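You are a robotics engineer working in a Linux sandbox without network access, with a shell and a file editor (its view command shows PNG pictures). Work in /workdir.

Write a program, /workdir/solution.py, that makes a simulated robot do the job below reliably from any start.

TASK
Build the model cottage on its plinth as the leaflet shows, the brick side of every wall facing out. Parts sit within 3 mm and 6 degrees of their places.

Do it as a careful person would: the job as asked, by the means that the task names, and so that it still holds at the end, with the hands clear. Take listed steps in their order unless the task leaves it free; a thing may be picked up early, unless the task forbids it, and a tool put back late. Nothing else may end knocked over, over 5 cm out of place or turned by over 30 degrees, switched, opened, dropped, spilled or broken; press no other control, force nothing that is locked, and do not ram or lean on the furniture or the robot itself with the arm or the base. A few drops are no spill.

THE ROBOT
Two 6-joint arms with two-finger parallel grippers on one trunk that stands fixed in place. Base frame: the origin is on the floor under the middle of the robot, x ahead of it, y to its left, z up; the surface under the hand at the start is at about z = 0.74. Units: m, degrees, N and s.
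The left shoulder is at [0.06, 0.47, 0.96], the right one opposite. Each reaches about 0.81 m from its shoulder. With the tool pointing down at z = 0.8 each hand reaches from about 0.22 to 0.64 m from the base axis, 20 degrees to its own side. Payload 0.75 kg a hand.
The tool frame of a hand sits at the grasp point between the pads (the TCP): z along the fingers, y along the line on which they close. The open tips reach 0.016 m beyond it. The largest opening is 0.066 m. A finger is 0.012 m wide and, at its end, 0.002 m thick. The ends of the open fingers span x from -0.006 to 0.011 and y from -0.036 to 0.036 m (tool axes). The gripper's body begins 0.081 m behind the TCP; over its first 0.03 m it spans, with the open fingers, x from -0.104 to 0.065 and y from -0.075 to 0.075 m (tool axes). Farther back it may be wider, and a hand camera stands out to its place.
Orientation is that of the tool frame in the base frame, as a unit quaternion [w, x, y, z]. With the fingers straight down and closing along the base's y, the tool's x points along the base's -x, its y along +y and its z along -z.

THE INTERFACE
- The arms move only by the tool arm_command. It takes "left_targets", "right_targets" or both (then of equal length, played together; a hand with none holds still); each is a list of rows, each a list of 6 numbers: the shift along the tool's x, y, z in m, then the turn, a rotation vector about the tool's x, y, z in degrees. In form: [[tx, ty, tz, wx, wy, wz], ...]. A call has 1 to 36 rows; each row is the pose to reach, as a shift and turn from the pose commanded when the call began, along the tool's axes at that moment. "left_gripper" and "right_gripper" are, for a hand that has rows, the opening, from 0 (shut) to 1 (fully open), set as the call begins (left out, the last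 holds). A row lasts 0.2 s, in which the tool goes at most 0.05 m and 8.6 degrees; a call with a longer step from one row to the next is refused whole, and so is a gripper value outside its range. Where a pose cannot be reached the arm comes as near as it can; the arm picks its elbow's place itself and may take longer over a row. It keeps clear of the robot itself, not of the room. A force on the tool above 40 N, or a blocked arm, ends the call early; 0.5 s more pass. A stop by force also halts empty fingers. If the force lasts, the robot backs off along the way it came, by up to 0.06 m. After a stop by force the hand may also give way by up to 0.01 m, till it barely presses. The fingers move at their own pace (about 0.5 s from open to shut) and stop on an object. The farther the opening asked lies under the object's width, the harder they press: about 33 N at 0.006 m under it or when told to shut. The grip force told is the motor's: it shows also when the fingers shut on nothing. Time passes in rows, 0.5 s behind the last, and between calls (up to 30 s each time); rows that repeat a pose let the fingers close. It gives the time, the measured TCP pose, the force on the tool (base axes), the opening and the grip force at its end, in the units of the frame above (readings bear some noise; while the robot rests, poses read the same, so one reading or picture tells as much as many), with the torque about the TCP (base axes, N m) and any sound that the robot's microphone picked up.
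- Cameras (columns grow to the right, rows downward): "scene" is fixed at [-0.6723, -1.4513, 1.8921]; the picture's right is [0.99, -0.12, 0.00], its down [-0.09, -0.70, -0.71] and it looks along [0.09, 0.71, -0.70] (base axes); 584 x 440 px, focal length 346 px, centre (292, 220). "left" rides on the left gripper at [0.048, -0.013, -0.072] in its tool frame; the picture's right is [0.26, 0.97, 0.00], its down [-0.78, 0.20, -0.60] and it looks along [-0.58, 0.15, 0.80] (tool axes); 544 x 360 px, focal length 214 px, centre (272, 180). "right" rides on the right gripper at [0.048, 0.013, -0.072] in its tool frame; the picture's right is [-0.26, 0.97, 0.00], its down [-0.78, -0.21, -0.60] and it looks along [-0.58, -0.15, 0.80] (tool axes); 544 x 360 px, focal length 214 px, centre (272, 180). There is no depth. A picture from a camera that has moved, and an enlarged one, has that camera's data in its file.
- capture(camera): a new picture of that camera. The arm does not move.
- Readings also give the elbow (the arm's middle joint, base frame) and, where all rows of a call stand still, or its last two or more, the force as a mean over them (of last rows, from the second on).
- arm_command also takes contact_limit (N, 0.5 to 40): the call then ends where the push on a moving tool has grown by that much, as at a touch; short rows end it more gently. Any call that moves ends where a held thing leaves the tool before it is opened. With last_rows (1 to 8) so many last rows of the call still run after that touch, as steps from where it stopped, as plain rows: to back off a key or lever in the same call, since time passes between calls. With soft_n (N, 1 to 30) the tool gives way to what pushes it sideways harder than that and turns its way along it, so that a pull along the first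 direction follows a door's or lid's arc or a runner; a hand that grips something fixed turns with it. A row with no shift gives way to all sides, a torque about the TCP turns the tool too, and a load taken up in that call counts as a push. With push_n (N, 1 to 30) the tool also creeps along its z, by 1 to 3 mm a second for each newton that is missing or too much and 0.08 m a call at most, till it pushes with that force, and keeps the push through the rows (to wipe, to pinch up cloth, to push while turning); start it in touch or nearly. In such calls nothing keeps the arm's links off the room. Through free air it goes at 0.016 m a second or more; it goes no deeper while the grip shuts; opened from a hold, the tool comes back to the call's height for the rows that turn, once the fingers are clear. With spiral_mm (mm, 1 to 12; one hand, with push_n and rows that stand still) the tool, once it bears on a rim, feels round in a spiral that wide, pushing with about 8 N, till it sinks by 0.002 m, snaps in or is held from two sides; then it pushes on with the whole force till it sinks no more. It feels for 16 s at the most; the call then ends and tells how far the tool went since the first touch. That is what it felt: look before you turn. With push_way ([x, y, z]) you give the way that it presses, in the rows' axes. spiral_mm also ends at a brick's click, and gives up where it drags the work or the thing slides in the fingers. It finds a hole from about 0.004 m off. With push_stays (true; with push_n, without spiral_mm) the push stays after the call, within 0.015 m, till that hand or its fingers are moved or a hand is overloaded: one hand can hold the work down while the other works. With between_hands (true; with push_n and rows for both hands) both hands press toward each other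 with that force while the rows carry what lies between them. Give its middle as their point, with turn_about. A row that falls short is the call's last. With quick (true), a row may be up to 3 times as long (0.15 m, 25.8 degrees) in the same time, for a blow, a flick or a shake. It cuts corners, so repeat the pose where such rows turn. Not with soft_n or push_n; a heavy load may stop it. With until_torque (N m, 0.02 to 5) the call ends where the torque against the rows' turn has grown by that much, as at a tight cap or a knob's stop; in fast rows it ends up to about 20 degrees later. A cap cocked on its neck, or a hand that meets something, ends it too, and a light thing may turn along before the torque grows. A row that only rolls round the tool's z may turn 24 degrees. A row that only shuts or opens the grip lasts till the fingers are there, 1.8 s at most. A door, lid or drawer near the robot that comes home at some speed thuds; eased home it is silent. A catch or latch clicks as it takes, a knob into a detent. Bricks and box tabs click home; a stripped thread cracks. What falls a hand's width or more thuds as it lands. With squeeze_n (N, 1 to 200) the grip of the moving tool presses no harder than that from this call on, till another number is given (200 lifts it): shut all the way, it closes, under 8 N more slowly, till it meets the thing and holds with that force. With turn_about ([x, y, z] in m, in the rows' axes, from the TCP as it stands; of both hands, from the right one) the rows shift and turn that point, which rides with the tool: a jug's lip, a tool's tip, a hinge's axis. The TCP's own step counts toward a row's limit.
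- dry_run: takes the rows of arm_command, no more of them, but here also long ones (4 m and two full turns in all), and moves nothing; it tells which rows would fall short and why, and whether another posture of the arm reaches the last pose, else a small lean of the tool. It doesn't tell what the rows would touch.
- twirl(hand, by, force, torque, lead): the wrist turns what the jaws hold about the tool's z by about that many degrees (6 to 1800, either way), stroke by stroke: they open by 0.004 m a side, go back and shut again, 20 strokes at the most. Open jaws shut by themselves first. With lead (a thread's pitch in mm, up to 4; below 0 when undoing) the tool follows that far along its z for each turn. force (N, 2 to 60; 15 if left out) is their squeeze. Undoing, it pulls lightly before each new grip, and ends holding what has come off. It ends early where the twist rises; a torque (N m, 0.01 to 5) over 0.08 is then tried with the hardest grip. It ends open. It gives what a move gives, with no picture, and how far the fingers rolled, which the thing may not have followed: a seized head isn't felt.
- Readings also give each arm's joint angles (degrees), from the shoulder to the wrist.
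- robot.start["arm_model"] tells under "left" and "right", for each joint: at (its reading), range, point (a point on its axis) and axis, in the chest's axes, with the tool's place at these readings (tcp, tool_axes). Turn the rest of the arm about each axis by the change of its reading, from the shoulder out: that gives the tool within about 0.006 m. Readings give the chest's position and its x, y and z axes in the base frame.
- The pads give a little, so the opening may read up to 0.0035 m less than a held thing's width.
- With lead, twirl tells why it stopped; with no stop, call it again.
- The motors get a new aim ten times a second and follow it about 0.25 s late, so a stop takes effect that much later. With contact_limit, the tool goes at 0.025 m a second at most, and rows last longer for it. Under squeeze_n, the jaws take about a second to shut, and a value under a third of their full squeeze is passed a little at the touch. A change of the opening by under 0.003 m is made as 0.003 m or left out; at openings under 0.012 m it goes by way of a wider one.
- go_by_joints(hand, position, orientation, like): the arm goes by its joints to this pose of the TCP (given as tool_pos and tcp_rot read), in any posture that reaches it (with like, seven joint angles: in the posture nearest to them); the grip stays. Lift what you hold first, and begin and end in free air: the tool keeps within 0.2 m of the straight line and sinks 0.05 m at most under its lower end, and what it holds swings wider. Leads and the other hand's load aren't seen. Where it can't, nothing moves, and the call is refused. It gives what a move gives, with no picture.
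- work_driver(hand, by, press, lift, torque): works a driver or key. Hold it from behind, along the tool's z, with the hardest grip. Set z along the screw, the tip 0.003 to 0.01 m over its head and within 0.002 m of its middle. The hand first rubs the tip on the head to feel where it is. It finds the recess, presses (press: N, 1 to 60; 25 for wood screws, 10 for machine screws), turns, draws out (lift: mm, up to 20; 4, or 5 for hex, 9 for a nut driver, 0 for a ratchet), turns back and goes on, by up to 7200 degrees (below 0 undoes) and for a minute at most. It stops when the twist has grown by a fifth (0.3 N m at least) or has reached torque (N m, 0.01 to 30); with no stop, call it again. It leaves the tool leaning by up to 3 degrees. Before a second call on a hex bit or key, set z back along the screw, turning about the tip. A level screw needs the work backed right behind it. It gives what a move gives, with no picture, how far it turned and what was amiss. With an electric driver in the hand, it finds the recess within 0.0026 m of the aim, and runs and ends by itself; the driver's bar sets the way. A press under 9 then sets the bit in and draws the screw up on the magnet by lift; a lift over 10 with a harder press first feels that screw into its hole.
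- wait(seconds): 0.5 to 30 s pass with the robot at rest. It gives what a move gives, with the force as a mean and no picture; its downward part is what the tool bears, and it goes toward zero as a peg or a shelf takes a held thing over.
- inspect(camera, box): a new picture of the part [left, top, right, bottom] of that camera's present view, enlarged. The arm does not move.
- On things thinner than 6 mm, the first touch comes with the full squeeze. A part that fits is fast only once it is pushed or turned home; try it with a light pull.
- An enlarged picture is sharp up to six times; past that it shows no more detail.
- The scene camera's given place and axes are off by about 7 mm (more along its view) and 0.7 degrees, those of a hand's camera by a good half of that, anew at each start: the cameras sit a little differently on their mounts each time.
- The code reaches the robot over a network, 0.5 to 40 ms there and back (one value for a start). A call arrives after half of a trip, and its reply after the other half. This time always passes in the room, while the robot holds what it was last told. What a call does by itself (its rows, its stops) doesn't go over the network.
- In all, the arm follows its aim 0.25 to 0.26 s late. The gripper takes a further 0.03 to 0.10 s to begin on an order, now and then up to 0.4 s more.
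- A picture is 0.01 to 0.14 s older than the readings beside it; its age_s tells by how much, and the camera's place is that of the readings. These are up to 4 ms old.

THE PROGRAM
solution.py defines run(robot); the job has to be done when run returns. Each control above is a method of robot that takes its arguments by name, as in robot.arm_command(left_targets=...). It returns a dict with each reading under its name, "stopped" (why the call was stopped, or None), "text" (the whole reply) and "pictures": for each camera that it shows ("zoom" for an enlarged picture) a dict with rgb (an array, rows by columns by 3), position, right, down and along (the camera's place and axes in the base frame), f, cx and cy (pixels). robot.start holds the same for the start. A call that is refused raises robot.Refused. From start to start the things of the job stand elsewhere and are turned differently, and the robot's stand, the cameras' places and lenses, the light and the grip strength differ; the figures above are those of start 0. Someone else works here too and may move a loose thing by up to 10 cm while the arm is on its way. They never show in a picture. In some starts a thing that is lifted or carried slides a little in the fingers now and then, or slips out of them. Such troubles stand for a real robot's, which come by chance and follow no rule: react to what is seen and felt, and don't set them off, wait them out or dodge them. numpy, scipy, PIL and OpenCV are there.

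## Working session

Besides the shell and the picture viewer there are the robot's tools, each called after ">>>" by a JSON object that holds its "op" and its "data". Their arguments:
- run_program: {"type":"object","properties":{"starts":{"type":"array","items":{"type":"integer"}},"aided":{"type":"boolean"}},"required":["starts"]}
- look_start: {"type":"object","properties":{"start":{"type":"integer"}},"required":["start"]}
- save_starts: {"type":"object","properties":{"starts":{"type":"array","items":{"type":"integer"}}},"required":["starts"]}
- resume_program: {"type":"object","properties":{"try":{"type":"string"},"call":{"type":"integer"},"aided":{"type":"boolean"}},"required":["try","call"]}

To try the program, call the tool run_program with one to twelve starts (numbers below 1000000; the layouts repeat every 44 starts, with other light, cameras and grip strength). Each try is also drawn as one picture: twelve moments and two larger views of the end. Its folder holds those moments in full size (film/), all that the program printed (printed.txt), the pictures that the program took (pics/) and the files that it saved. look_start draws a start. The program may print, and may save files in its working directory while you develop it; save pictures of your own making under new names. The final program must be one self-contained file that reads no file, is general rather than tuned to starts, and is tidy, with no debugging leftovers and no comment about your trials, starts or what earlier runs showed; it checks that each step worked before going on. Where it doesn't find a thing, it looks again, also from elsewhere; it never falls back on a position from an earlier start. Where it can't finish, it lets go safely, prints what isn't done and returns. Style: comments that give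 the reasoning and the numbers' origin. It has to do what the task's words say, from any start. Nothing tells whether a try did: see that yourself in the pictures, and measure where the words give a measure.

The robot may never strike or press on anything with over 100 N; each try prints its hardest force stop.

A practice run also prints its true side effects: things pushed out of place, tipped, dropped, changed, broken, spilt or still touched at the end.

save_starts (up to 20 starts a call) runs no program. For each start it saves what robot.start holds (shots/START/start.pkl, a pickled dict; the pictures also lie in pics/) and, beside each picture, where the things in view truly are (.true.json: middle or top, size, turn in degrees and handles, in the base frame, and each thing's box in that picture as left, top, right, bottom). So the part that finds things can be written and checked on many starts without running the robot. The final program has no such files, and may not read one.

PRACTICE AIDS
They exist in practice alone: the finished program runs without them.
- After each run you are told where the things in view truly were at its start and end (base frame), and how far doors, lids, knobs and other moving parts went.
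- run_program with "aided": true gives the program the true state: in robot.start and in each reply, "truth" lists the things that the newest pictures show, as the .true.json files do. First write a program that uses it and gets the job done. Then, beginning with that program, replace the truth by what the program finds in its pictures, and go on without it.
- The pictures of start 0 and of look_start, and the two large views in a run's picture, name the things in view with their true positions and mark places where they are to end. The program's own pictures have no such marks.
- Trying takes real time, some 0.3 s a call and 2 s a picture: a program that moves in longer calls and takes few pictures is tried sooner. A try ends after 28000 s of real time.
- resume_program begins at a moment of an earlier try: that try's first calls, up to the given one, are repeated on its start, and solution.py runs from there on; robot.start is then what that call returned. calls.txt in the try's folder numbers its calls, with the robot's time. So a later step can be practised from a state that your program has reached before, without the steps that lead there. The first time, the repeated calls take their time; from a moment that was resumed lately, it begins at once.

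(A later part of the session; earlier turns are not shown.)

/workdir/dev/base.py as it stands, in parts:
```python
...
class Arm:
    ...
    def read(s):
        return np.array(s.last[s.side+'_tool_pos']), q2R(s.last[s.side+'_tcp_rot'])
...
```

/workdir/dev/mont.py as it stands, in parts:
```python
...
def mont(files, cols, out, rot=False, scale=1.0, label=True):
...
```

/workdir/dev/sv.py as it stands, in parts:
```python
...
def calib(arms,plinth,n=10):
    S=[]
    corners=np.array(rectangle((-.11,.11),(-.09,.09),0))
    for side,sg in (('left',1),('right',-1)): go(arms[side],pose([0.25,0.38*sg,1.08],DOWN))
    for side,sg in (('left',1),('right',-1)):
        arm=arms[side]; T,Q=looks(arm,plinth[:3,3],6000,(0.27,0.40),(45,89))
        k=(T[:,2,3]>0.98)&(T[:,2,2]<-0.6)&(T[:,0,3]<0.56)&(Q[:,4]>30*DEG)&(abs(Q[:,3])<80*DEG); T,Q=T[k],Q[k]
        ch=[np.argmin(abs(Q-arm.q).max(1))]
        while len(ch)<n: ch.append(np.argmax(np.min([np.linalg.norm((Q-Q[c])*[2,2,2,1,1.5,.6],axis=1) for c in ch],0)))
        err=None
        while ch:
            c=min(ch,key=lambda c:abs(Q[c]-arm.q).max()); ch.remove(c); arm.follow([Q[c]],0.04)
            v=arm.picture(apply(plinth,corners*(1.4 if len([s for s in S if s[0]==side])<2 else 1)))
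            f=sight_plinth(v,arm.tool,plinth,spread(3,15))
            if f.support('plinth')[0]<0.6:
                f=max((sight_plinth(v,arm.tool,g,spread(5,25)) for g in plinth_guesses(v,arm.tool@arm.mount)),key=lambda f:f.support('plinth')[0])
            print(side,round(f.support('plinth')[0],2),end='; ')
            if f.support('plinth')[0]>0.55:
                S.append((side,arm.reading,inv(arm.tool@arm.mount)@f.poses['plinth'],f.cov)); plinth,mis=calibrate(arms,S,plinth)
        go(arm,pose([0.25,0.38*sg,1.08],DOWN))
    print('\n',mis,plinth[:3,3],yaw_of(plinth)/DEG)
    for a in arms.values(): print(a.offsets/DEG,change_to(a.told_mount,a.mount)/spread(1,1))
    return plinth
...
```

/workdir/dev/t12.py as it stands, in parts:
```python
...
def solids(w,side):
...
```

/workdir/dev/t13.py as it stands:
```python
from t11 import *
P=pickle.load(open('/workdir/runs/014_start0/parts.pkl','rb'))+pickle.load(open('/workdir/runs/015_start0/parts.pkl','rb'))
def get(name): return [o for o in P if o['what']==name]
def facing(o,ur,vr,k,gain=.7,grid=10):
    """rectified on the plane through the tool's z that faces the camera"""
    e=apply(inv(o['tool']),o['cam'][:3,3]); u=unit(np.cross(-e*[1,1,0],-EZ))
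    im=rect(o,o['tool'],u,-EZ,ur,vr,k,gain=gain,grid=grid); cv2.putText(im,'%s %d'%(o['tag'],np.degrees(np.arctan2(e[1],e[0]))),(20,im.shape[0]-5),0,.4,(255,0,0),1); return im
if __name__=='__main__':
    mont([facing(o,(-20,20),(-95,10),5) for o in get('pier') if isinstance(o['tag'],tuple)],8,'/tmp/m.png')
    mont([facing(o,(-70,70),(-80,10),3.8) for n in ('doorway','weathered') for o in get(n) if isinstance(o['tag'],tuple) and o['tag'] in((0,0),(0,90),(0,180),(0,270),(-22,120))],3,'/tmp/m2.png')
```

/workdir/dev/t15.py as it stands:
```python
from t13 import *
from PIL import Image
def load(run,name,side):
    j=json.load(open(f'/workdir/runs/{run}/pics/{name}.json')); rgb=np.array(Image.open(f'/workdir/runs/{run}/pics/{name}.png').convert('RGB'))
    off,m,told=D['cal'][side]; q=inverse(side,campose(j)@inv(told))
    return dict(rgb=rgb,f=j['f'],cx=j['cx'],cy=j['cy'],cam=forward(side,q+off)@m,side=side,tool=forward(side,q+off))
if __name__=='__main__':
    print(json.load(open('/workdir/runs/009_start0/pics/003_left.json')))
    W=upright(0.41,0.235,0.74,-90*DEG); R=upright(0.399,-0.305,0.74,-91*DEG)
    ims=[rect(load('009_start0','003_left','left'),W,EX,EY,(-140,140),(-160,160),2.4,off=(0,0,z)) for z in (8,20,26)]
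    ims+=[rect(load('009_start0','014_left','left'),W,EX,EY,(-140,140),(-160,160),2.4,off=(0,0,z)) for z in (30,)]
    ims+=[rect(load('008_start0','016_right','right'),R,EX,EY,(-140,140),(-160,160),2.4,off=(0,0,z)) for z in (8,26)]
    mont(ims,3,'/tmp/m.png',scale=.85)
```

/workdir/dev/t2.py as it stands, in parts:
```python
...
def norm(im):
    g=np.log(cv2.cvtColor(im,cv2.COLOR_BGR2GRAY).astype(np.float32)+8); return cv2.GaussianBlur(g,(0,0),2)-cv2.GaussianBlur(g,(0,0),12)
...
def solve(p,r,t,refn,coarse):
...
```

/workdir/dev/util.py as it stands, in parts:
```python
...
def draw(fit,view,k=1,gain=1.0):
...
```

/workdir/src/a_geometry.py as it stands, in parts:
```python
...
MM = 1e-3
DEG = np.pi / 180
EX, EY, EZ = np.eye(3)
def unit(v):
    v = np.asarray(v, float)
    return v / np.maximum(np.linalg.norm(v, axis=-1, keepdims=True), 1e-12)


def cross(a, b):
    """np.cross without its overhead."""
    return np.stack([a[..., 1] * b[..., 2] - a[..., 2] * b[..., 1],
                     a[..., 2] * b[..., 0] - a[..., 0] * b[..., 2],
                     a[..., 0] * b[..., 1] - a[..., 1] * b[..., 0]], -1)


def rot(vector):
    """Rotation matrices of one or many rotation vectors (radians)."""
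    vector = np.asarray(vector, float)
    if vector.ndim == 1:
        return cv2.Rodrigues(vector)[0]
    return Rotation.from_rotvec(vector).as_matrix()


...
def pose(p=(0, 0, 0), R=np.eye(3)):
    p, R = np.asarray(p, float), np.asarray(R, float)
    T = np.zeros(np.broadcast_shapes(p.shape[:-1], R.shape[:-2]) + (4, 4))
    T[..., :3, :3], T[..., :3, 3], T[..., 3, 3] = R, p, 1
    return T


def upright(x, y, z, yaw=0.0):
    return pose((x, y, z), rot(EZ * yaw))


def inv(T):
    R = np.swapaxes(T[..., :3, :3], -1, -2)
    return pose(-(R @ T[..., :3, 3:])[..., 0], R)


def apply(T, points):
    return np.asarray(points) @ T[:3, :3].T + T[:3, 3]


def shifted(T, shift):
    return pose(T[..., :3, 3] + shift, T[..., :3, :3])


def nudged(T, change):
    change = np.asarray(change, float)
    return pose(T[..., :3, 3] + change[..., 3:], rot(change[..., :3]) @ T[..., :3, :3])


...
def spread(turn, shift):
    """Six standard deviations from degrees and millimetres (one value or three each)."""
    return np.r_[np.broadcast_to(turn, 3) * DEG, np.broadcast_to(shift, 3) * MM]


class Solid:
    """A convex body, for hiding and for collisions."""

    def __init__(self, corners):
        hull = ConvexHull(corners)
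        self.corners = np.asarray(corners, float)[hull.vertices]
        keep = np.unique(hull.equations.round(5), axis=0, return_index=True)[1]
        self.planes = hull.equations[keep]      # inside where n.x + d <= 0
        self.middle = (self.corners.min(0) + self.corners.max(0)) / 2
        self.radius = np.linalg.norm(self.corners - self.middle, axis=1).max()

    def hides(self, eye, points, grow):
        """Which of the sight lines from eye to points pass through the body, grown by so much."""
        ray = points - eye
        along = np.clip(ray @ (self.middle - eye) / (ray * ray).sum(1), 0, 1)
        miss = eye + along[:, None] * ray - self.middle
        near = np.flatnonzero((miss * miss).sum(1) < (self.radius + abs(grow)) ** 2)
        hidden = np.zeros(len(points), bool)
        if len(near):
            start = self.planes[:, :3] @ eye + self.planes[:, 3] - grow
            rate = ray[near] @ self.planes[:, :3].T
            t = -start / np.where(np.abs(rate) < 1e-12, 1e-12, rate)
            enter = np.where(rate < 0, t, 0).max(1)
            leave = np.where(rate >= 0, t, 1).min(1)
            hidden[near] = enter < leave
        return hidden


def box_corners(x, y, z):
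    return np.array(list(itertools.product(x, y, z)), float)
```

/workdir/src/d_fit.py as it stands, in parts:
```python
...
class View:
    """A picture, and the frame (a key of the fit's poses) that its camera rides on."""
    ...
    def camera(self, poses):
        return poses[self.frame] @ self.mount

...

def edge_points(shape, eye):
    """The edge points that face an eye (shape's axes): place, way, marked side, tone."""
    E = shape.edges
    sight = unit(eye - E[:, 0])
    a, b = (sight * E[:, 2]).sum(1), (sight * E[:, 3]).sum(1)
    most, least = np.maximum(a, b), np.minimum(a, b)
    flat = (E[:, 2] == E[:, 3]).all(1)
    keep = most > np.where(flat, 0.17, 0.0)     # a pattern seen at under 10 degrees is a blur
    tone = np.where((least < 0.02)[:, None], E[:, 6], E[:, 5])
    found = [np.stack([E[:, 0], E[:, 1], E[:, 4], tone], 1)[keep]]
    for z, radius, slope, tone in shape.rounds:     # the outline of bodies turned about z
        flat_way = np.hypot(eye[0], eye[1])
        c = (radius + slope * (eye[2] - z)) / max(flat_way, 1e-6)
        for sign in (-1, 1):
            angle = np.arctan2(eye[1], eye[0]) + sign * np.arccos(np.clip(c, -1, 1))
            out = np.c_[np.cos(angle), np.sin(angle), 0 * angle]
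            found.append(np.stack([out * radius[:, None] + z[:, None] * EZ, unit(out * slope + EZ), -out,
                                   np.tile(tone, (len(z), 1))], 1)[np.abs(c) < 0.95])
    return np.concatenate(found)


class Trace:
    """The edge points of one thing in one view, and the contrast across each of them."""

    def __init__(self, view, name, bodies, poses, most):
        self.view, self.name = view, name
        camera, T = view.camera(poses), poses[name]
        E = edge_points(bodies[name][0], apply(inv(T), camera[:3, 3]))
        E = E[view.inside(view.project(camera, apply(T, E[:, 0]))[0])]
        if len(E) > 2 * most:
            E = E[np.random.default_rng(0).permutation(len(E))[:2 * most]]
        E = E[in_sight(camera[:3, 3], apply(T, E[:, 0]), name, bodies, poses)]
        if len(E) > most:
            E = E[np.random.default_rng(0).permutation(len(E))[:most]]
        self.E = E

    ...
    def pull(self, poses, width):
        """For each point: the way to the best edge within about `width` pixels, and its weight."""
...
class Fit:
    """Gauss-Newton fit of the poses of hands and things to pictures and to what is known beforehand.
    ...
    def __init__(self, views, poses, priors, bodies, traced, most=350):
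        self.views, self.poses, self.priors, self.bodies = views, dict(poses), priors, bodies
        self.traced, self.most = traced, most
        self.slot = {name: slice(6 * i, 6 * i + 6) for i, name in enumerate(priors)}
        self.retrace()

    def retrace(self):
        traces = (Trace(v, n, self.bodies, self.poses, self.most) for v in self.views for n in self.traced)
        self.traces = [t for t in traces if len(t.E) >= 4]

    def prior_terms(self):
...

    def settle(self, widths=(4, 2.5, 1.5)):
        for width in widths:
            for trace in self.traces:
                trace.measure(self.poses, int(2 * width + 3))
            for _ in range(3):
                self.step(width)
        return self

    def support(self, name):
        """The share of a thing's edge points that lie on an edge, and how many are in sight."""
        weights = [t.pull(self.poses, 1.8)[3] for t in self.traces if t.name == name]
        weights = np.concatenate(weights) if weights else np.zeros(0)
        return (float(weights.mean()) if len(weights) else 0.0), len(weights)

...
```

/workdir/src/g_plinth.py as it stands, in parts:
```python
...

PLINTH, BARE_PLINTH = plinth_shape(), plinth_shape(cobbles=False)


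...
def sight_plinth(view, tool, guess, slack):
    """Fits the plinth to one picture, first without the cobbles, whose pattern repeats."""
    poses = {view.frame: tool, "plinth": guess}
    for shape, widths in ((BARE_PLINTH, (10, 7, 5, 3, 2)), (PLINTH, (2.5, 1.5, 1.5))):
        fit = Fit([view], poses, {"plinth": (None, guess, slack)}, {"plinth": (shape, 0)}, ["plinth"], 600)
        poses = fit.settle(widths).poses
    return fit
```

View /tmp/m.png

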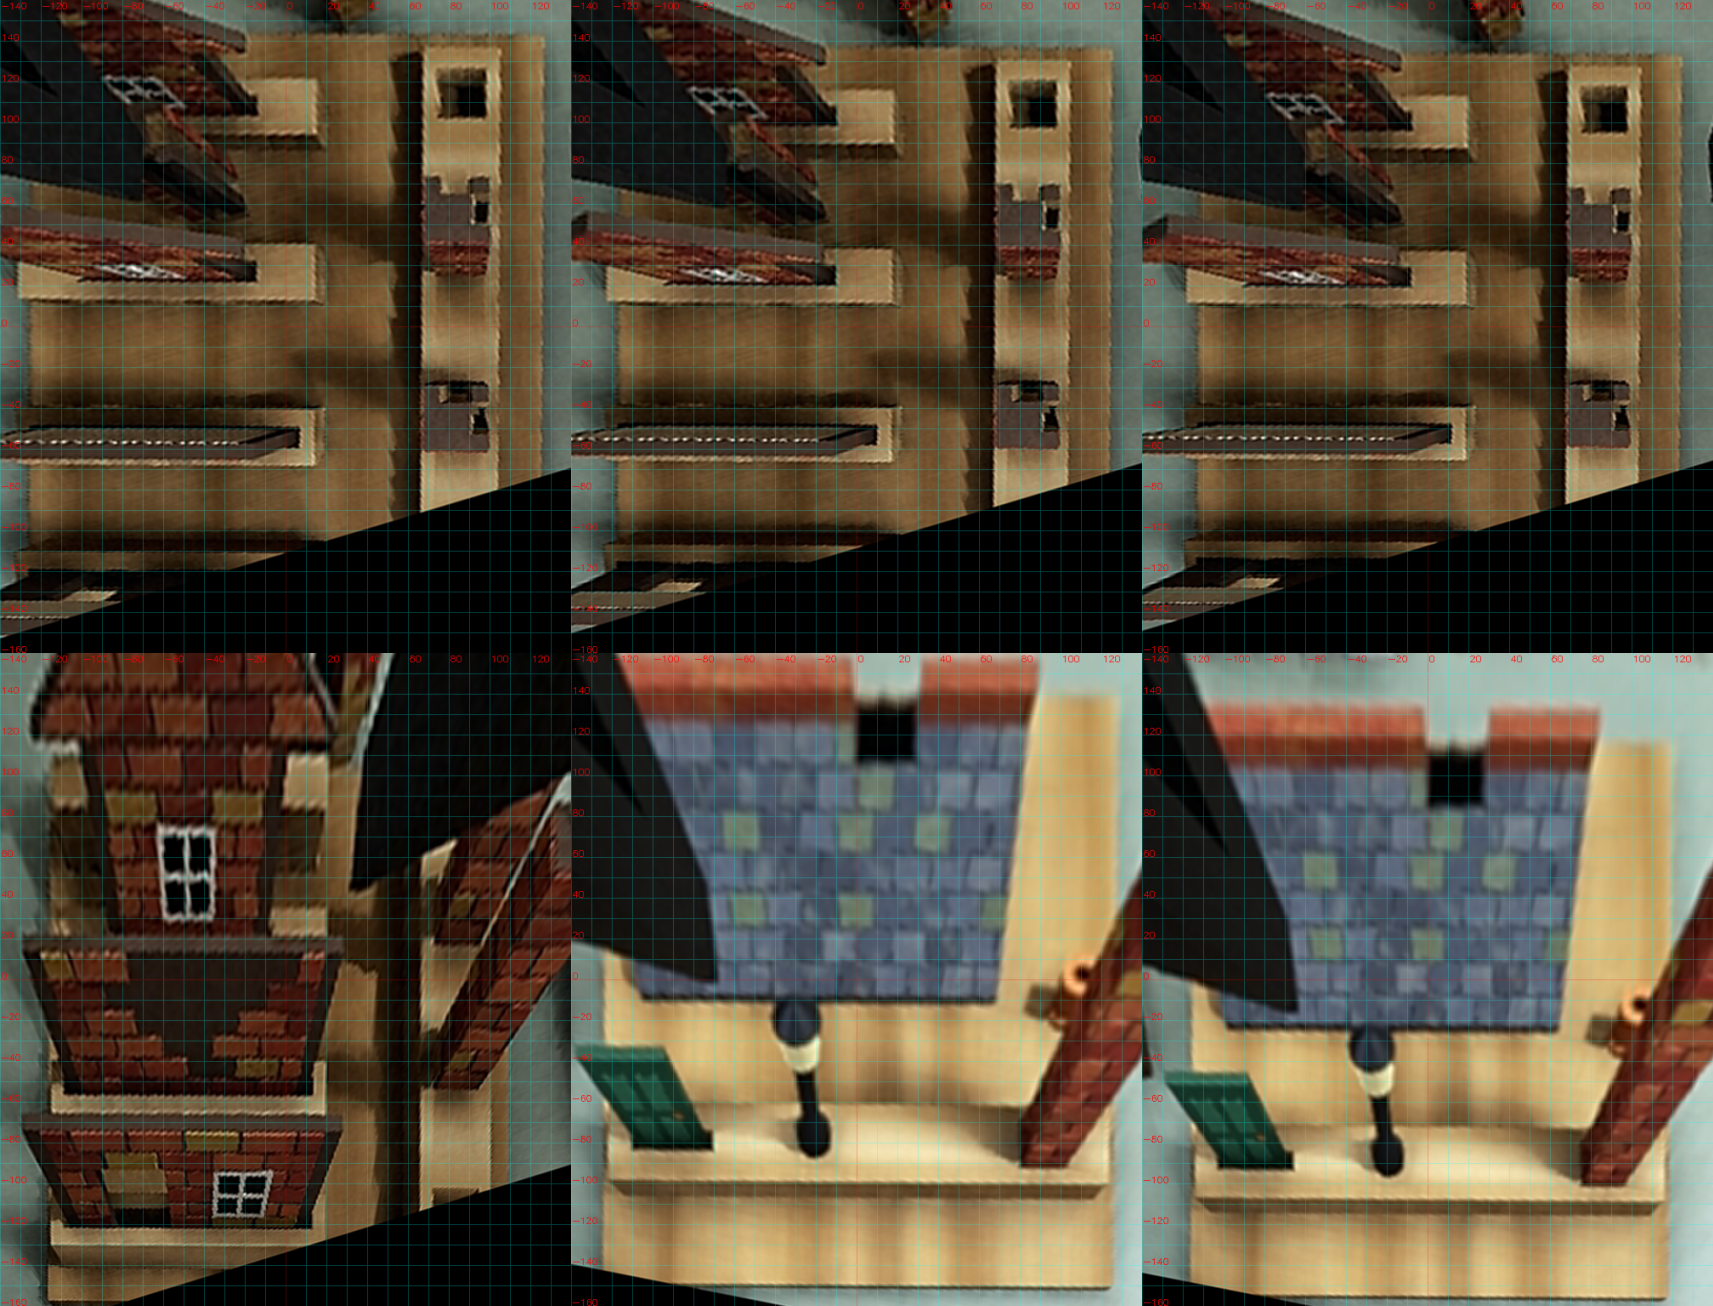

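```bash
cd /workdir; python3 - <<'E'
s=open('src/a_geometry.py').read()
a=s.index('class Solid:'); b=s.index('    def hides')
s=s[:a]+'''def distinct(ways):
    """Directions without those that repeat an earlier one or its opposite."""
    ways = unit(ways)
    return ways[~np.triu(np.abs(ways @ ways.T) > 0.9995, 1).any(0)]


class Solid:
    """A convex body, for hiding and for collisions."""

    def __init__(self, corners):
        hull = ConvexHull(corners)
        self.corners = np.asarray(corners, float)[hull.vertices]
        keep = np.unique(hull.equations.round(5), axis=0, return_index=True)[1]
        self.planes = hull.equations[keep]      # inside where n.x + d <= 0
        self.middle = (self.corners.min(0) + self.corners.max(0)) / 2
        self.radius = np.linalg.norm(self.corners - self.middle, axis=1).max()
        self.normals = distinct(self.planes[:, :3])
        on = np.abs(self.corners @ self.planes[:, :3].T + self.planes[:, 3]) < 1e-6
        a, b = np.nonzero(np.triu(on @ on.T.astype(int) >= 2, 1))
        self.ways = distinct(self.corners[a] - self.corners[b])

    def gap(self, other, T):
        """The widest gap to another body, whose poses in this one's axes are T (separating axes)."""
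        turn = np.swapaxes(T[:, :3, :3], 1, 2)
        crossed = cross((other.ways @ turn)[:, :, None], self.ways).reshape(len(T), -1, 3)
        axes = np.concatenate([self.normals + 0 * T[:, :1, :3], other.normals @ turn,
                               unit(crossed + 1e-9 * self.normals[0])], 1).transpose(0, 2, 1)
        mine, theirs = self.corners @ axes, (other.corners @ turn + T[:, None, :3, 3]) @ axes
        return np.maximum(theirs.min(1) - mine.max(1), mine.min(1) - theirs.max(1)).max(1)

'''+s[b:]
open('src/a_geometry.py','w').write(s)
E
cat > src/b_shape.py <<'E'
from a_geometry import *  # DEV

# ----------------------------------------------------------------------------
# Shapes: what a thing looks like (edges, coloured patches) and the room it takes.
# ----------------------------------------------------------------------------
# How the logarithm of (red, green, blue) changes across an edge, toward its marked side.
BRIGHTER = unit([1, 1, 1])
BRICKIER = unit([1, 0.3, 0])
WARMER = unit([1, 0, -1])
ANY = np.zeros(3)
MATERIALS = ["table", "wood", "cobble", "floor", "brick", "mortar", "tenon", "plaster",
             "slate", "clay", "green", "black"]


class Shape:
    """Built in millimetres, kept in metres."""

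    def __init__(self, pitch=4.0):
        self.pitch = pitch      # spacing of the points along edges
        self.solids, self.rounds, self._edges, self._fine, self._patches = [], [], [], [], []

    def edge(self, a, b, face, other=None, side=None, tone=ANY, fine=False):
        """A straight edge on one face, or between two. `tone` is the change of colour toward
        `side`. Fine edges repeat every few millimetres and so help only a fit that is nearly right."""
        a, b = np.array(a, float), np.array(b, float)
        n = max(1, round(np.linalg.norm(b - a) / self.pitch))
        face = unit(face)
        other = face if other is None else unit(other)
        side = -unit(face + other) if side is None else unit(side)
        for t in (np.arange(n) + 0.5) / n:
            self._edges.append([(a + t * (b - a)) * MM, unit(b - a), side, tone, face, other])
            self._fine.append(fine)

    def outline(self, corners, face, tone, skip=(), fine=False):
        """The border of a flat convex figure whose inside differs from its ground by `tone`."""
        corners = np.array(corners, float)
        for i, (a, b) in enumerate(zip(corners, np.roll(corners, -1, 0))):
            if i not in skip:
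                side = np.cross(face, b - a)
                self.edge(a, b, face, side=side * np.sign(side @ (corners.mean(0) - a)), tone=tone, fine=fine)

    def patch(self, corners, face, material, where=None):
        """A rectangle of one material; `where` picks the points that belong to it."""
        corner, u, _, v = np.array(corners, float)
        u, v = u - corner, v - corner
        nu, nv = (max(1, round(np.linalg.norm(w) / (1.8 * self.pitch))) for w in (u, v))
        area = np.linalg.norm(np.cross(u, v)) / (nu * nv) * MM * MM
        for i, j in itertools.product(range(nu), range(nv)):
            p = corner + u * (i + 0.5) / nu + v * (j + 0.5) / nv
            if where is None or where(p):
                self._patches.append(np.r_[p * MM, unit(face), area, MATERIALS.index(material)])

    def solid(self, corners):
        self.solids.append(Solid(np.array(corners, float) * MM))

    def creases(self, corners, rise, skip=(), ends=(0, 1), material=None):
        """The edges of a figure swept along `rise`, but for the sides in `skip`; the figure's
        corners run anticlockwise as seen from the end of `rise`."""
        low, rise = np.array(corners, float), np.array(rise, float)
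        walls = unit(np.cross(np.roll(low, -1, 0) - low, rise))
        for i, (a, b) in enumerate(zip(low, np.roll(low, -1, 0))):
            if np.cross(walls[i - 1], walls[i]) @ rise > 0 and not {i, (i - 1) % len(low)} <= set(skip):
                self.edge(a, a + rise, walls[i], walls[i - 1])
            if i not in skip:
                for end in ends:
                    self.edge(a + end * rise, b + end * rise, walls[i], rise * (2 * end - 1))
                if material:
                    self.patch([a, b, b + rise, a + rise], walls[i], material)

    def box(self, x, y, z, material=None, ends=(0, 1)):
        self.solid(box_corners(x, y, z))
        self.creases(level(x, y, z[0]), (0, 0, z[1] - z[0]), ends=ends, material=material)
        for end in ends if material else ():
            self.patch(level(x, y, z[end]), EZ * (2 * end - 1), material)

    def turned(self, z, radius, material, rims=(0, 1)):
        """A cylinder or cone about the z axis: heights and radii at its two ends."""
        self.solid(np.r_[circle(0, 0, z[0], radius[0], 8), circle(0, 0, z[1], radius[1], 8)])
        share = np.linspace(0, 1, 2 * max(1, round((z[1] - z[0]) / self.pitch)) + 1)[1::2]
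        self.rounds.append(((z[0] + share * (z[1] - z[0])) * MM, (radius[0] + share * (radius[1] - radius[0])) * MM,
                            (radius[1] - radius[0]) / (z[1] - z[0])))
        for end in rims:
            ring = circle(0, 0, z[end], radius[end], 16)
            for a, b in zip(ring, np.roll(ring, -1, 0)):
                self.edge(a, b, (a + b) * [1, 1, 0], EZ * (2 * end - 1))
        low, high = (circle(0, 0, height, sum(radius) / 2, 8) for height in z)
        for i in range(8):
            self.patch([low[i - 1], low[i], high[i], high[i - 1]], (low[i - 1] + low[i]) * [1, 1, 0], material)

    def finish(self):
        self.edges, self.fine = np.array(self._edges).reshape(-1, 6, 3), np.array(self._fine, bool)
        self.patches = np.array(self._patches).reshape(-1, 8)
        self.corners = np.concatenate([s.corners for s in self.solids])
        self.middle = (self.corners.min(0) + self.corners.max(0)) / 2
        self.radius = np.linalg.norm(self.corners - self.middle, axis=1).max()
        return self


def level(x, y, z):
    """The corners of a level rectangle."""
    return np.array([(x[0], y[0], z), (x[1], y[0], z), (x[1], y[1], z), (x[0], y[1], z)], float)


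def panel(x, y, z):
    """The corners of an upright rectangle along x."""
    return level(x, z, y)[:, [0, 2, 1]]


def circle(x, y, z, radius, n=12):
    """A polygon whose sides touch the circle at their middles."""
    a = (np.arange(n) + 0.5) * 2 * np.pi / n
    r = radius / np.cos(np.pi / n)
    return np.c_[x + r * np.cos(a), y + r * np.sin(a), np.full(n, z)]
E
cat > src/c_kit.py <<'E'
from b_shape import *  # DEV

# ----------------------------------------------------------------------------
# The kit, in millimetres, as measured in close pictures. A part's z = 0 is the level
# of the plinth's top when it is built in; its front (bricks, door knob) faces -y.
# ----------------------------------------------------------------------------
TABLE = 0.74
PLINTH_TOP = TABLE + 0.026
PIER_SOCKETS = [(-65, -26), (65, -26), (65, 64), (-65, 64)]
STACK_SOCKET, DOOR_SLOT, LAMP_HOLE = (30, 19), (-22, -18.4), (88.5, -68)
FLOOR, PATH = ((-65, 65), (-26, 64)), ((-37, -1), (-86, -26))
HOLES = [((x - u, x + u), (y - v, y + v)) for (x, y), u, v in
         [(p, 10.5, 10.5) for p in PIER_SOCKETS + [STACK_SOCKET]] + [(DOOR_SLOT, 17.7, 4.2), (LAMP_HOLE, 6, 6)]]
COURSE, BRICK, JOINT, RELIEF = 9, 21, 0.5, 0.5     # half a joint; how far bricks stand proud
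QUARTERS = [rot(EZ * k * np.pi / 2).round() for k in range(4)]


def within(x, y, areas, by=0.0):
    return np.any([(u[0] - by < x) & (x < u[1] + by) & (v[0] - by < y) & (y < v[1] + by) for u, v in areas], 0)


def plinth_shape():
    """Origin: the middle of the top; x to the right and y away, seen from the door."""
    s = Shape(6)
    s.box((-105, 105), (-86, 86), (-26, 0))
    for x, y in HOLES[:-1]:
        s.outline(level(x, y, 0), EZ, -BRIGHTER)
    s.outline(circle(*LAMP_HOLE, 0, 6), EZ, -BRIGHTER)
    for a, b, side in (((-53, -26), (53, -26), EY), ((-53, 64), (53, 64), -EY),
                       ((-65, -14), (-65, 52), EX), ((65, -14), (65, 52), -EX)):
        s.edge(a + (0,), b + (0,), EZ, side=side, tone=WARMER)
    s.patch(level(*FLOOR, 0), EZ, "floor", lambda p: not within(p[0], p[1], HOLES, 2))
    s.patch(level((-105, 105), (-86, 86), 0), EZ, "cobble", lambda p: not within(p[0], p[1], HOLES + [FLOOR, PATH], 5))
    for row in range(14):
        y = -86 + (row + 0.5) * 172 / 14
        for x in np.arange(-96 - 9 * (row % 2), 106, 18):
            for side, half in ((EX, 8.4), (-EX, 8.4), (EY, 5.55), (-EY, 5.55)):
                p = np.array([x, y, 0]) - side * half
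                if abs(p[0]) < 103 and abs(p[1]) < 84 and not within(p[0], p[1], HOLES + [FLOOR], 2.5):
                    way = np.cross(EZ, side)
                    s.edge(p - way, p + way, EZ, side=side, tone=BRIGHTER, fine=True)
    return s.finish()


def add_courses(s, x, y, rows, turn):
    """The level joints on a column's side."""
    s.patch(panel(x, y, (0, rows * COURSE)) @ turn.T, turn @ -EY, "brick")
    for row in range(rows):
        face = panel((x[0] + 1, x[1] - 1), y - RELIEF, (row * COURSE + JOINT, (row + 1) * COURSE - JOINT))
        s.outline(face @ turn.T, turn @ -EY, BRICKIER, fine=True, skip=(1, 3) + (0,) * (row == 0) + (2,) * (row == rows - 1))


def add_tenon(s, depth):
    s.solid(box_corners((-9, 9), (-9, 9), (-depth, 0)))
    s.creases(level((-9, 9), (-9, 9), 1.5 - depth), (0, 0, depth - 1.5), ends=(0,), material="tenon")
    s.patch(level((-9, 9), (-9, 9), -depth), -EZ, "tenon")


def pier_shape():
    """The grooves face +x and +y, as on the front left corner."""
    s = Shape(3.5)
    half, groove, back, mouth, top = 12, 3.6, 5.8, 2, 72
    for x, y in (((-half, back), (-half, back)), ((groove, half), (groove, half)),
                 ((-half, half), (-half, -groove)), ((-half, -groove), (-half, half))):
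        s.solid(box_corners(x, y, (0, top)))
    add_tenon(s, 15)
    out = half + RELIEF
    for turn, swap in ((QUARTERS[0], [0, 1, 2]), (QUARTERS[3], [1, 0, 2])):
        add_courses(s, (-half, half), -half, 8, turn)
        add_courses(s, (-half, -groove) if swap[0] == 0 else (groove, half), -half, 8, QUARTERS[1 + swap[0]])

        def edge(a, b, *faces, **options):
            s.edge(*(np.array(v, float)[swap] for v in (a, b) + faces), **options)

        edge((-out, -out, top - 0.3), (out, -out, top - 0.3), -EY, EZ)
        edge((-half, -half, 0), (half, -half, 0), -EY, -EZ)
        edge((out - 0.2, -out + 0.2, 0), (out - 0.2, -out + 0.2, top), EX, -EY)
        for a, b in ((-half, -groove), (groove, half)):
            edge((half, a, 0), (half, b, 0), EX, -EZ)
        edge((half, -half, top), (half, -groove - mouth, top), EX, EZ)
        edge((half, groove + mouth, top), (half, half, top), EX, EZ)
        edge((half, -groove, 0), (half, -groove, top - 3), EX, EY)
        edge((half, groove, 0), (half, groove, top - 3), EX, -EY)
        rim = np.array([(half, -groove - mouth, top), (back - mouth, -groove - mouth, top),
                        (back - mouth, groove + mouth, top), (half, groove + mouth, top)])
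        s.outline(rim[:, swap], EZ, ANY, skip=(3,))
        s.patch(np.array([(half, 0, 0), (half, half, 0), (half, half, top), (half, 0, top)])[:, swap], EX[swap], "mortar")
    s.edge((-out + 0.2, -out + 0.2, 0), (-out + 0.2, -out + 0.2, top), -EX, -EY)
    s.edge((half, half, 0), (half, half, top), EX, EY)
    s.patch(level((-half, back), (-half, back), top), EZ, "mortar")
    return s.finish()


def add_bricks(s, half, rows, gaps):
    """Running bond from the left on the front of a wall; `gaps` are left bare."""
    def bare(x, z):
        return abs(x) > (half(z) if callable(half) else half) or bool(gaps) and within(x, z, gaps)

    left = -(half(rows[0] * COURSE) if callable(half) else half)
    s.patch(panel((left, -left), -3, (rows[0] * COURSE, rows[1] * COURSE)), -EY, "brick", lambda p: not bare(p[0], p[2]))
    for row in range(*rows):
        z = (row + 0.5) * COURSE
        for x in np.arange(left + BRICK / 2 * (1 - row % 2), -left + BRICK / 2, BRICK):
            for dx, dz, side in [(dx, sign * 4, -sign * EZ) for dx in (-5, 5) for sign in (-1, 1)] + [(-10, 0, EX), (10, 0, -EX)]:
                p, way = np.array([x + dx, -3 - RELIEF, z + dz]), np.cross(EY, side)
                if not any(bare(p[0] + k * side[0], p[2] + k * side[2]) for k in (-2, 2)) and p[2] > 1:
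                    s.edge(p - way, p + way, -EY, side=side, tone=BRICKIER, fine=True)


def add_window(s, x):
    s.outline(panel((x - 12.5, x + 12.5), -3.8, (26.5, 54.5)), -EY, BRIGHTER)
    for u, z in itertools.product((x - 5.6, x + 5.6), (34.1, 46.9)):
        s.outline(panel((u - 4.4, u + 4.4), -3.8, (z - 5.2, z + 5.2)), -EY, -BRIGHTER, fine=True)
    return (x - 12.5, x + 12.5), (26.5, 54.5)


def add_slab(s, outline, field, plastered):
    """A wall's outline (x, z), the ends of its brickwork, and the plaster on its back."""
    s.creases([(x, 3, z) for x, z in outline], (0, -6, 0), material="mortar")
    for sign in (-1, 1):
        s.edge((sign * (field - JOINT), -3.3, 0), (sign * (field - JOINT), -3.3, 72), -EY, side=-sign * EX, tone=BRICKIER)
    back = panel((-field, field), 3.2, (plastered, 72))
    s.outline(back, EY, BRIGHTER, skip=(0,) * (plastered == 0) + (2,) * (len(outline) != 9))
    s.patch(back, EY, "plaster")


def wall_shape(doorway):
    s = Shape(5)
    x = 58.5
    if doorway:
        for u, z in (((-x, -36), (0, 72)), ((-8, x), (0, 72)), ((-36, -8), (54, 72))):
            s.solid(box_corners(u, (-3, 3), z))
        add_slab(s, [(-x, 0), (-36, 0), (-36, 54), (-8, 54), (-8, 0), (x, 0), (x, 72), (-x, 72)], 52.5, 54)
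        s.patch(panel((-x, x), 3, (0, 54)), EY, "mortar", lambda p: not -36 < p[0] < -8)
        gaps = [((-36, -8), (-1, 54)), add_window(s, 23)]
    else:
        s.solid(box_corners((-x, x), (-3, 3), (0, 72)))
        add_slab(s, [(-x, 0), (x, 0), (x, 72), (-x, 72)], 52.5, 0)
        gaps = [(u, (row * COURSE, (row + 1) * COURSE)) for row, u in
                enumerate([(0, 21), (-10.5, 10.5), (-21, 21), (-31.5, 31.5), (-21, 42)], 3)]
        s.patch(panel((-x, x), -3, (0, 72)), -EY, "mortar", lambda p: within(p[0], p[2], gaps))
        for u, z in gaps:
            s.outline(panel(u, -3.3, z), -EY, -BRICKIER, skip=(0, 2))
    add_bricks(s, 52.5, (0, 8), gaps + [((-x, x), (72, 80))])
    return s.finish()


def gable_shape():
    s = Shape(5)
    x, eaves, apex = 38.5, 54.5, 121
    head = [(eaves, 72), (eaves, 74), (0, apex), (-eaves, 74), (-eaves, 72)]
    s.solid(box_corners((-x, x), (-3, 3), (0, 72)))
    s.solid([(u, y, z) for u, z in head for y in (-3, 3)])
    add_slab(s, [(-x, 0), (x, 0), (x, 72)] + head + [(-x, 72)], 32.5, 0)

    def half(z):
        return min(eaves, (apex - z) * eaves / 47)

    s.patch(panel((-eaves, eaves), 3, (72, apex)), EY, "mortar", lambda p: abs(p[0]) < half(p[2]))
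    add_bricks(s, 32.5, (0, 8), [add_window(s, 0)])
    add_bricks(s, half, (8, 13), [])
    return s.finish()


def door_shape():
    s = Shape(3)
    s.box((-16, 16), (-2.5, 2.5), (-10, 58), "green")
    for x, z in itertools.product(((-9.8, -2), (2, 9.8)), ((5, 22), (28, 49.5))):
        s.outline(panel(x, -2.8, z), -EY, BRIGHTER, fine=True)
    s.outline(circle(10.5, 25, -3.5, 1.4, 6)[:, [0, 2, 1]], -EY, WARMER, fine=True)
    return s.finish()


def stack_shape():
    s = Shape(4)
    s.box((-11.3, 11.3), (-11.3, 11.3), (0, 153))
    s.patch(level((-11, 11), (-11, 11), 153), EZ, "mortar")
    for turn in QUARTERS:
        add_courses(s, (-11, 11), -11, 17, turn)
    add_tenon(s, 16)
    s.turned((153, 161), (3.8, 3.8), "tenon", rims=(0,))
    return s.finish()


def lamp_shape():
    s = Shape(3)
    for z, radius, material, rims in (
            ((-15, 0), (4.4, 4.4), "black", (0,)), ((0, 12), (7.8, 7.8), "black", (0,)),
            ((12, 18.5), (7.8, 4), "black", ()), ((18.5, 58.5), (4, 4), "black", ()),
            ((58.5, 74), (6.5, 6.5), "plaster", (0,)), ((74, 75.5), (8.5, 8.5), "black", (0,)),
            ((75.5, 82), (8.5, 1.5), "black", (0,))):
        s.turned(z, radius, material, rims)
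    return s.finish()


def pot_shape():
    s = Shape(2)
    s.turned((0, 4.5), (9, 9), "clay", (0,))
    s.turned((4.5, 20), (8, 8), "clay", ())
    s.turned((20, 24), (9, 9), "clay", (0, 1))
    s.outline(circle(0, 0, 24, 4.4, 16), EZ, -BRIGHTER)
    s.outline(circle(0, 0, 0, 5.4, 16), -EZ, -BRIGHTER)
    s.patch(level((-9, 9), (-9, 9), 24), EZ, "clay", lambda p: 5 < np.hypot(p[0], p[1]) < 9)
    return s.finish()


ROOF_APEX = 56.5      # of the underside, above the lower edge of the eaves


def roof_shape():
    """Origin: in the middle between the lower edges of the eaves."""
    s = Shape(6)
    half, hole, eaves, lip, thick, crest, fin = 86, (17.5, 42.5), 65, (68, 3.6), 6.3, 72, 5
    slope = ROOF_APEX / eaves
    up, hole_edge = unit([0, slope, 1]), ROOF_APEX + thick - 12.5 * slope
    for sign in (-1, 1):
        def section(y, x):
            return np.array([(x, y, ROOF_APEX - y * slope), (x, eaves, 0), (x, *lip),
                             (x, y, ROOF_APEX + thick - y * slope)]) * [1, sign, 1]

        for y, x in ((0, (-half, hole[0])), (0, (hole[1], half)), (12.5, hole)):
            s.solid(np.r_[section(y, x[0]), section(y, x[1])])
        s.creases(section(0, -sign * half), (2 * half * sign, 0, 0), skip=(3,))
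        s.patch(np.r_[section(8, -half)[2:], section(8, half)[:1:-1]], up * [1, sign, 1], "slate",
                lambda p: not (hole[0] < p[0] < hole[1] and abs(p[1]) < 13))
        s.patch(np.r_[section(0, -half)[:2], section(0, half)[1::-1]], -up * [1, sign, 1], "black")
        foot = ROOF_APEX + thick - fin * slope
        rim = np.array([(hole[0], fin, foot), (hole[0], 12.5, hole_edge), (hole[1], 12.5, hole_edge), (hole[1], fin, foot)])
        s.outline(rim * [1, sign, 1], up * [1, sign, 1], ANY, skip=(3,))
        for x in ((-half, hole[0]), (hole[1], half)):
            s.edge((x[0], sign * fin, foot), (x[1], sign * fin, foot), sign * EY, side=EZ, tone=WARMER)
            if sign > 0:
                ridge = [(fin, foot), (fin, crest - 2), (fin - 2, crest), (2 - fin, crest), (-fin, crest - 2), (-fin, foot)]
                s.solid(box_corners(x, (-fin, fin), (foot, crest)))
                s.creases([(x[0], y, z) for y, z in ridge], (x[1] - x[0], 0, 0), skip=(5,), material="clay")
    return s.finish()


def board_shape(rails):
    """Origin: on the table under the middle. Rails: x, y, height, and the holes in them."""
    s = Shape(9)
    s.box((-125, 125), (-145, 145), (0, 8), "wood", ends=(1,))
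    for x, y, height, holes in rails:
        s.box(x, y, (8, height), "wood", ends=(1,))
        for u, v, a, b in holes:
            s.outline(level((u - a, u + a), (v - b, v + b), height), EZ, -BRIGHTER)
    return s.finish()


PIER_RACK = [(85, y) for y in (-108, -36, 36, 108)]
WALL_RACK = {"doorway wall": -115, "weathered wall": -50, "first gable": 25, "second gable": 100}
SHAPES = {
    "plinth": plinth_shape(), "pier": pier_shape(), "doorway wall": wall_shape(True),
    "weathered wall": wall_shape(False), "gable": gable_shape(), "door": door_shape(), "stack": stack_shape(),
    "lamp post": lamp_shape(), "pot": pot_shape(), "roof": roof_shape(),
    "wall board": board_shape([((68, 102), (-130, 130), 26, [(x, y, 11, 11) for x, y in PIER_RACK])] + [
        ((-117, 21), (y - 12, y + 12), 30, [(-48, y, 41 if "gable" in name else 61, 5.5)]) for name, y in WALL_RACK.items()]),
    "roof board": board_shape([((-119, 119), (-102, -68), 26, [(-85, -85, 17.7, 4.2)])])}
E
python3 - <<'E'
s=open('/workdir/src/d_fit.py').read()
a=s.index('def edge_points'); b=s.index('class Trace')
s=s[:a]+'''def edge_points(shape, eye, sharpness):
    """The edge points that face an eye (shape's axes): place, way, marked side, tone. Fine edges
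    count where a millimetre on their face covers enough of the picture (`sharpness`: focal length)."""
    E = shape.edges
    distance = np.linalg.norm(eye - E[:, 0], axis=1)
    sight = (eye - E[:, 0]) / distance[:, None]
    facing = np.maximum((sight * E[:, 4]).sum(1), (sight * E[:, 5]).sum(1))
    flat = (E[:, 4] == E[:, 5]).all(1)
    across = np.abs((cross(sight, E[:, 1]) * E[:, 2]).sum(1))
    keep = facing > np.where(flat, 0.15, 0.0)      # a pattern seen at under 9 degrees is a blur
    keep &= ~shape.fine | (sharpness * across * MM / distance > 0.5)
    found = [E[keep, :4]]
    for z, radius, slope in shape.rounds:      # the outline of bodies turned about z
        c = (radius + slope * (eye[2] - z)) / max(np.hypot(eye[0], eye[1]), 1e-6)
        for sign in (-1, 1):
            angle = np.arctan2(eye[1], eye[0]) + sign * np.arccos(np.clip(c, -1, 1))
            out = np.c_[np.cos(angle), np.sin(angle), 0 * angle]
            found.append(np.stack([out * radius[:, None] + z[:, None] * EZ, unit(out * slope + EZ), -out,
                                   0 * out], 1)[np.abs(c) < 0.95])
    return np.concatenate(found)


'''+s[b:]
s=s.replace('def __init__(self, view, name, bodies, poses, most):','def __init__(self, view, name, bodies, poses, most, fine):')
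s=s.replace('apply(inv(T), camera[:3, 3]))','apply(inv(T), camera[:3, 3]), view.f * fine)')
s=s.replace('''        self.retrace()

    def retrace(self):
        traces = (Trace(v, n, self.bodies, self.poses, self.most) for v in self.views for n in self.traced)
        self.traces = [t for t in traces if len(t.E) >= 4]
''','')
s=s.replace('''    def settle(self, widths=(4, 2.5, 1.5)):
''','''    def settle(self, widths=(2.5, 1.5), fine=True):
        traces = (Trace(v, n, self.bodies, self.poses, self.most, fine) for v in self.views for n in self.traced)
        self.traces = [t for t in traces if len(t.E) >= 4]
''')
open('/workdir/src/d_fit.py','w').write(s)
s=open('/workdir/src/g_plinth.py').read()
s=s.replace('PLINTH, BARE_PLINTH = plinth_shape(), plinth_shape(cobbles=False)\n','')
a=s.index('    poses = {view.frame')
s=s[:a]+'''    fit = Fit([view], {view.frame: tool, "plinth": guess}, {"plinth": (None, guess, slack)},
              {"plinth": (SHAPES["plinth"], 0)}, ["plinth"], 600)
    return fit.settle((10, 7, 5, 3, 2), fine=False).settle((2.5, 1.5, 1.5))
'''
open('/workdir/src/g_plinth.py','w').write(s)
E
sed -i 's/rectangle(/level(/' dev/sv.py
cat > src/c_robot.py <<'E'
from c_kit import *  # DEV


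def finger_shape(sign):
    """A finger of a shut hand, in the tool's axes; measured in pictures from the other hand."""
    s = Shape()
    for corners in (np.r_[box_corners((-3, 7), (0, 2), (16,)), box_corners((-27, 27), (5, 28), (-52,))],
                    box_corners((12, 32), (5, 26), (-55, -39)), box_corners((-24, 23), (4, 28), (-76, -52))):
        s.solid(corners * [1, sign, 1])
    return s.finish()
E
cat > dev/t16.py <<'E'
from t15 import *
from c_robot import *
FING={1:finger_shape(1),-1:finger_shape(-1)}
INIT={'pier':('pier',[0.374,0.150,0.834],0,upright(0.374,0.15,0.766,-90*DEG)),'doorway':('doorway wall',[0.295,0.283,0.822],-90,upright(.295,.283,.75,-90*DEG)),
'weathered':('weathered wall',[0.36,0.283,0.822],-90,upright(.36,.283,.75,-90*DEG)),'gable':('gable',[0.435,0.283,0.866],-90,upright(.435,.283,.75,-90*DEG)),
'door':('door',[0.316,-0.219,0.824],89,upright(.316,-.219,.766,-91*DEG)),'stack':('stack',[0.312,-0.388,0.912],-1,upright(.312,-.388,.766,-91*DEG)),
'lamp':('lamp post',[0.314,-0.284,0.842],-1,upright(.314,-.284,.766,0)),'pot':('pot',[0.385,-0.405,0.772],-1,upright(.385,-.405,.748,0)),'roof':('roof',[0.459,-0.286,0.825],89,upright(.459,-.286,.748,-91*DEG))}
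def fit1(o,sh,T,slack=spread(2,5),fingers=True,tries=14):
    v=View(o,'cam',np.eye(4)); best=None; rng=np.random.default_rng(0)
    poses=dict(cam=o['cam']); bodies=dict(p=(sh,0))
    for k in range(tries):
        T0=nudged(T,np.r_[0,0,0,rng.normal(size=3)*3*MM*(k>0)])
        if fingers:
            for sg in (1,-1): poses[sg]=shifted(o['tool']@pose([0,sg*o.get('width',.01)/2,0]),T0[:3,3]-T[:3,3]); bodies[sg]=(FING[sg],2*MM)
        f=Fit([v],dict(poses,p=T0),dict(p=(None,T,slack)),bodies,['p'],900).settle((10,6,4,2.5),False).settle((2.5,1.5,1.5))
        if best is None or f.support('p')[0]>best.support('p')[0]: best=f
    return best
def report(fits,least=0.3):
    G={}
    for f in fits:
        for t in f.traces:
            pts,grad,gap,w=t.pull(f.poses,3.0); g=grad@f.poses[t.name][:3,:3]
            for e,gg,ga,ww in zip(t.E,g,gap,w):
                way=e[1]*np.sign(e[1]@[1,.3,.1]); p=e[0]-way*(e[0]@way)
                G.setdefault((tuple(way.round(2)+0),tuple((p*1e3).round(1)+0)),[]).append(np.r_[gg*1e-3,ga,ww])
    for k,r in sorted(G.items()):
        r=np.array(r); W=r[:,4]
        if W.sum()<12: continue
        d=np.linalg.solve((r[:,:3].T*W)@r[:,:3]+np.eye(3)*6,(r[:,:3].T*W)@r[:,3])
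        if np.linalg.norm(d)>least: print('   way',np.array(k[0]),'at',np.array(k[1]),'move',d,'n',len(r),'w %.2f'%W.mean())
if __name__=='__main__':
  ims=[]
  for n in sys.argv[1:]:
    name,p,yaw,T=INIT[n]; H=inv(pose(p,rot(EZ*yaw*DEG)@np.diag([-1.,1,-1])))@T; F=[]
    for o in get(n):
        if isinstance(o['tag'],tuple): F.append(fit1(o,SHAPES[name],o['tool']@H))
    print(n,np.array([f.support('p')[0] for f in F])); report(F)
    ims+=[draw(f,f.views[0]) for f in (F[1],F[2],F[-1])]
  mont(ims,3,'/tmp/m.png')
E
OMP_NUM_THREADS=1 python3 dev/t16.py pier doorway weathered gable
```

```text
pier [0.51 0.45 0.58 0.54 0.56 0.58 0.53 0.49]
   way [0. 0. 1.] at [12.   3.6  0. ] move [ 0.05 -0.3   0.  ] n 58 w 0.55
   way [0. 1. 0.] at [-12.5   0.   36.5] move [ 0.12 -0.    0.34] n 18 w 0.67
   way [1. 0. 0.] at [  0.  -12.5  36.5] move [-0.01 -0.13  0.28] n 24 w 0.59
doorway [0.86 0.7  0.68 0.6  0.81 0.65 0.65 0.78]
   way [0. 0. 1.] at [-36.  -3.   0.] move [-0.28  0.13  0.  ] n 55 w 0.79
   way [0. 0. 1.] at [-36.   3.   0.] move [-0.4  -0.06 -0.  ] n 66 w 0.81
   way [0. 0. 1.] at [10.5 -3.8  0. ] move [ 0.82 -0.34  0.  ] n 30 w 0.64
   way [0. 0. 1.] at [21.8 -3.8  0. ] move [ 0.39 -0.24  0.  ] n 16 w 0.84
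   way [0. 0. 1.] at [33.  -3.8  0. ] move [ 0.27 -0.23  0.  ] n 16 w 0.88
   way [0. 0. 1.] at [35.5 -3.8  0. ] move [ 0.56  0.17 -0.  ] n 30 w 0.64
   way [1. 0. 0.] at [ 0.  -3.8 28.9] move [0.   0.11 0.29] n 16 w 0.84
   way [1. 0. 0.] at [ 0.  -3.8 39.3] move [-0.   -0.16 -0.3 ] n 16 w 0.87
   way [1. 0. 0.] at [ 0.  -3.8 52.1] move [-0.   -0.11 -0.47] n 16 w 0.76
   way [1. 0. 0.] at [ 0.  -3.8 54.5] move [-0.   -0.1  -0.32] n 25 w 0.85
   way [1. 0. 0.] at [ 0.  -3.5  8.5] move [-0.    0.14 -0.29] n 32 w 0.73
   way [1. 0. 0.] at [ 0.  -3.5 17.5] move [ 0.    0.2  -0.23] n 31 w 0.74
   way [1. 0. 0.] at [ 0.  -3.5 36.5] move [ 0.   -0.17  0.27] n 23 w 0.72
   way [1. 0. 0.] at [ 0.  -3.5 45.5] move [ 0.   -0.06  0.33] n 22 w 0.69
   way [1. 0. 0.] at [ 0.  -3.5 54.5] move [ 0.   -0.04  0.52] n 19 w 0.64
   way [1. 0. 0.] at [ 0.  -3.5 63.5] move [ 0.   -0.18  0.52] n 28 w 0.65
   way [1. 0. 0.] at [0. 3. 0.] move [ 0.   -0.33 -0.2 ] n 85 w 0.89
   way [1. 0. 0.] at [ 0.  3. 54.] move [ 0.   -0.25  0.22] n 36 w 0.87
weathered [0.77 0.68 0.68 0.62 0.89 0.64 0.67 0.79]
   way [1. 0. 0.] at [ 0.  -3.5  8.5] move [ 0.    0.09 -0.31] n 36 w 0.74
   way [1. 0. 0.] at [ 0.  -3.5 18.5] move [-0.   -0.02  0.33] n 36 w 0.74
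   way [1. 0. 0.] at [ 0.  -3.5 36.5] move [-0.   -0.09  0.29] n 24 w 0.82
   way [1. 0. 0.] at [ 0.  -3.5 45.5] move [-0.   -0.07  0.38] n 21 w 0.75
   way [1. 0. 0.] at [ 0. -3.  0.] move [-0.    0.33 -0.13] n 138 w 0.83
   way [1. 0. 0.] at [0. 3. 0.] move [-0.   -0.27 -0.13] n 115 w 0.90
gable [0.75 0.63 0.62 0.7  0.78 0.67 0.64 0.76]
   way [0. 0. 1.] at [30.  -3.5  0. ] move [0.29 0.22 0.  ] n 20 w 0.71
   way [0. 0. 1.] at [38.5  3.   0. ] move [-0.32  0.03  0.  ] n 84 w 0.86
   way [1. 0. 0.] at [ 0.  -3.8 28.9] move [-0.    0.1   0.29] n 14 w 0.88
   way [1. 0. 0.] at [ 0.  -3.8 54.5] move [ 0.   -0.11 -0.6 ] n 25 w 0.70
   way [1. 0. 0.] at [ 0.  -3.5  8.5] move [-0.    0.1  -0.29] n 21 w 0.77
   way [1. 0. 0.] at [ 0.  -3.5 62.5] move [-0.    0.07 -0.37] n 20 w 0.78
   way [1. 0. 0.] at [ 0.  -3.5 71.5] move [ 0.    0.04 -0.41] n 19 w 0.74
   way [1. 0. 0.] at [ 0.  -3.5 72.5] move [ 0.   -0.1   0.62] n 35 w 0.49
   way [1. 0. 0.] at [ 0.  -3.5 80.5] move [0.   0.17 0.36] n 27 w 0.76
   way [1. 0. 0.] at [ 0.  -3.5 81.5] move [ 0.   -0.15  0.74] n 27 w 0.50
   way [1. 0. 0.] at [ 0.  -3.5 89.5] move [0.   0.18 0.24] n 18 w 0.78
   way [1. 0. 0.] at [ 0. -3. 72.] move [0.   0.51 0.08] n 42 w 0.78
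   way [1. 0. 0.] at [ 0.   3.2 72. ] move [ 0.    0.06 -0.61] n 39 w 0.65
```

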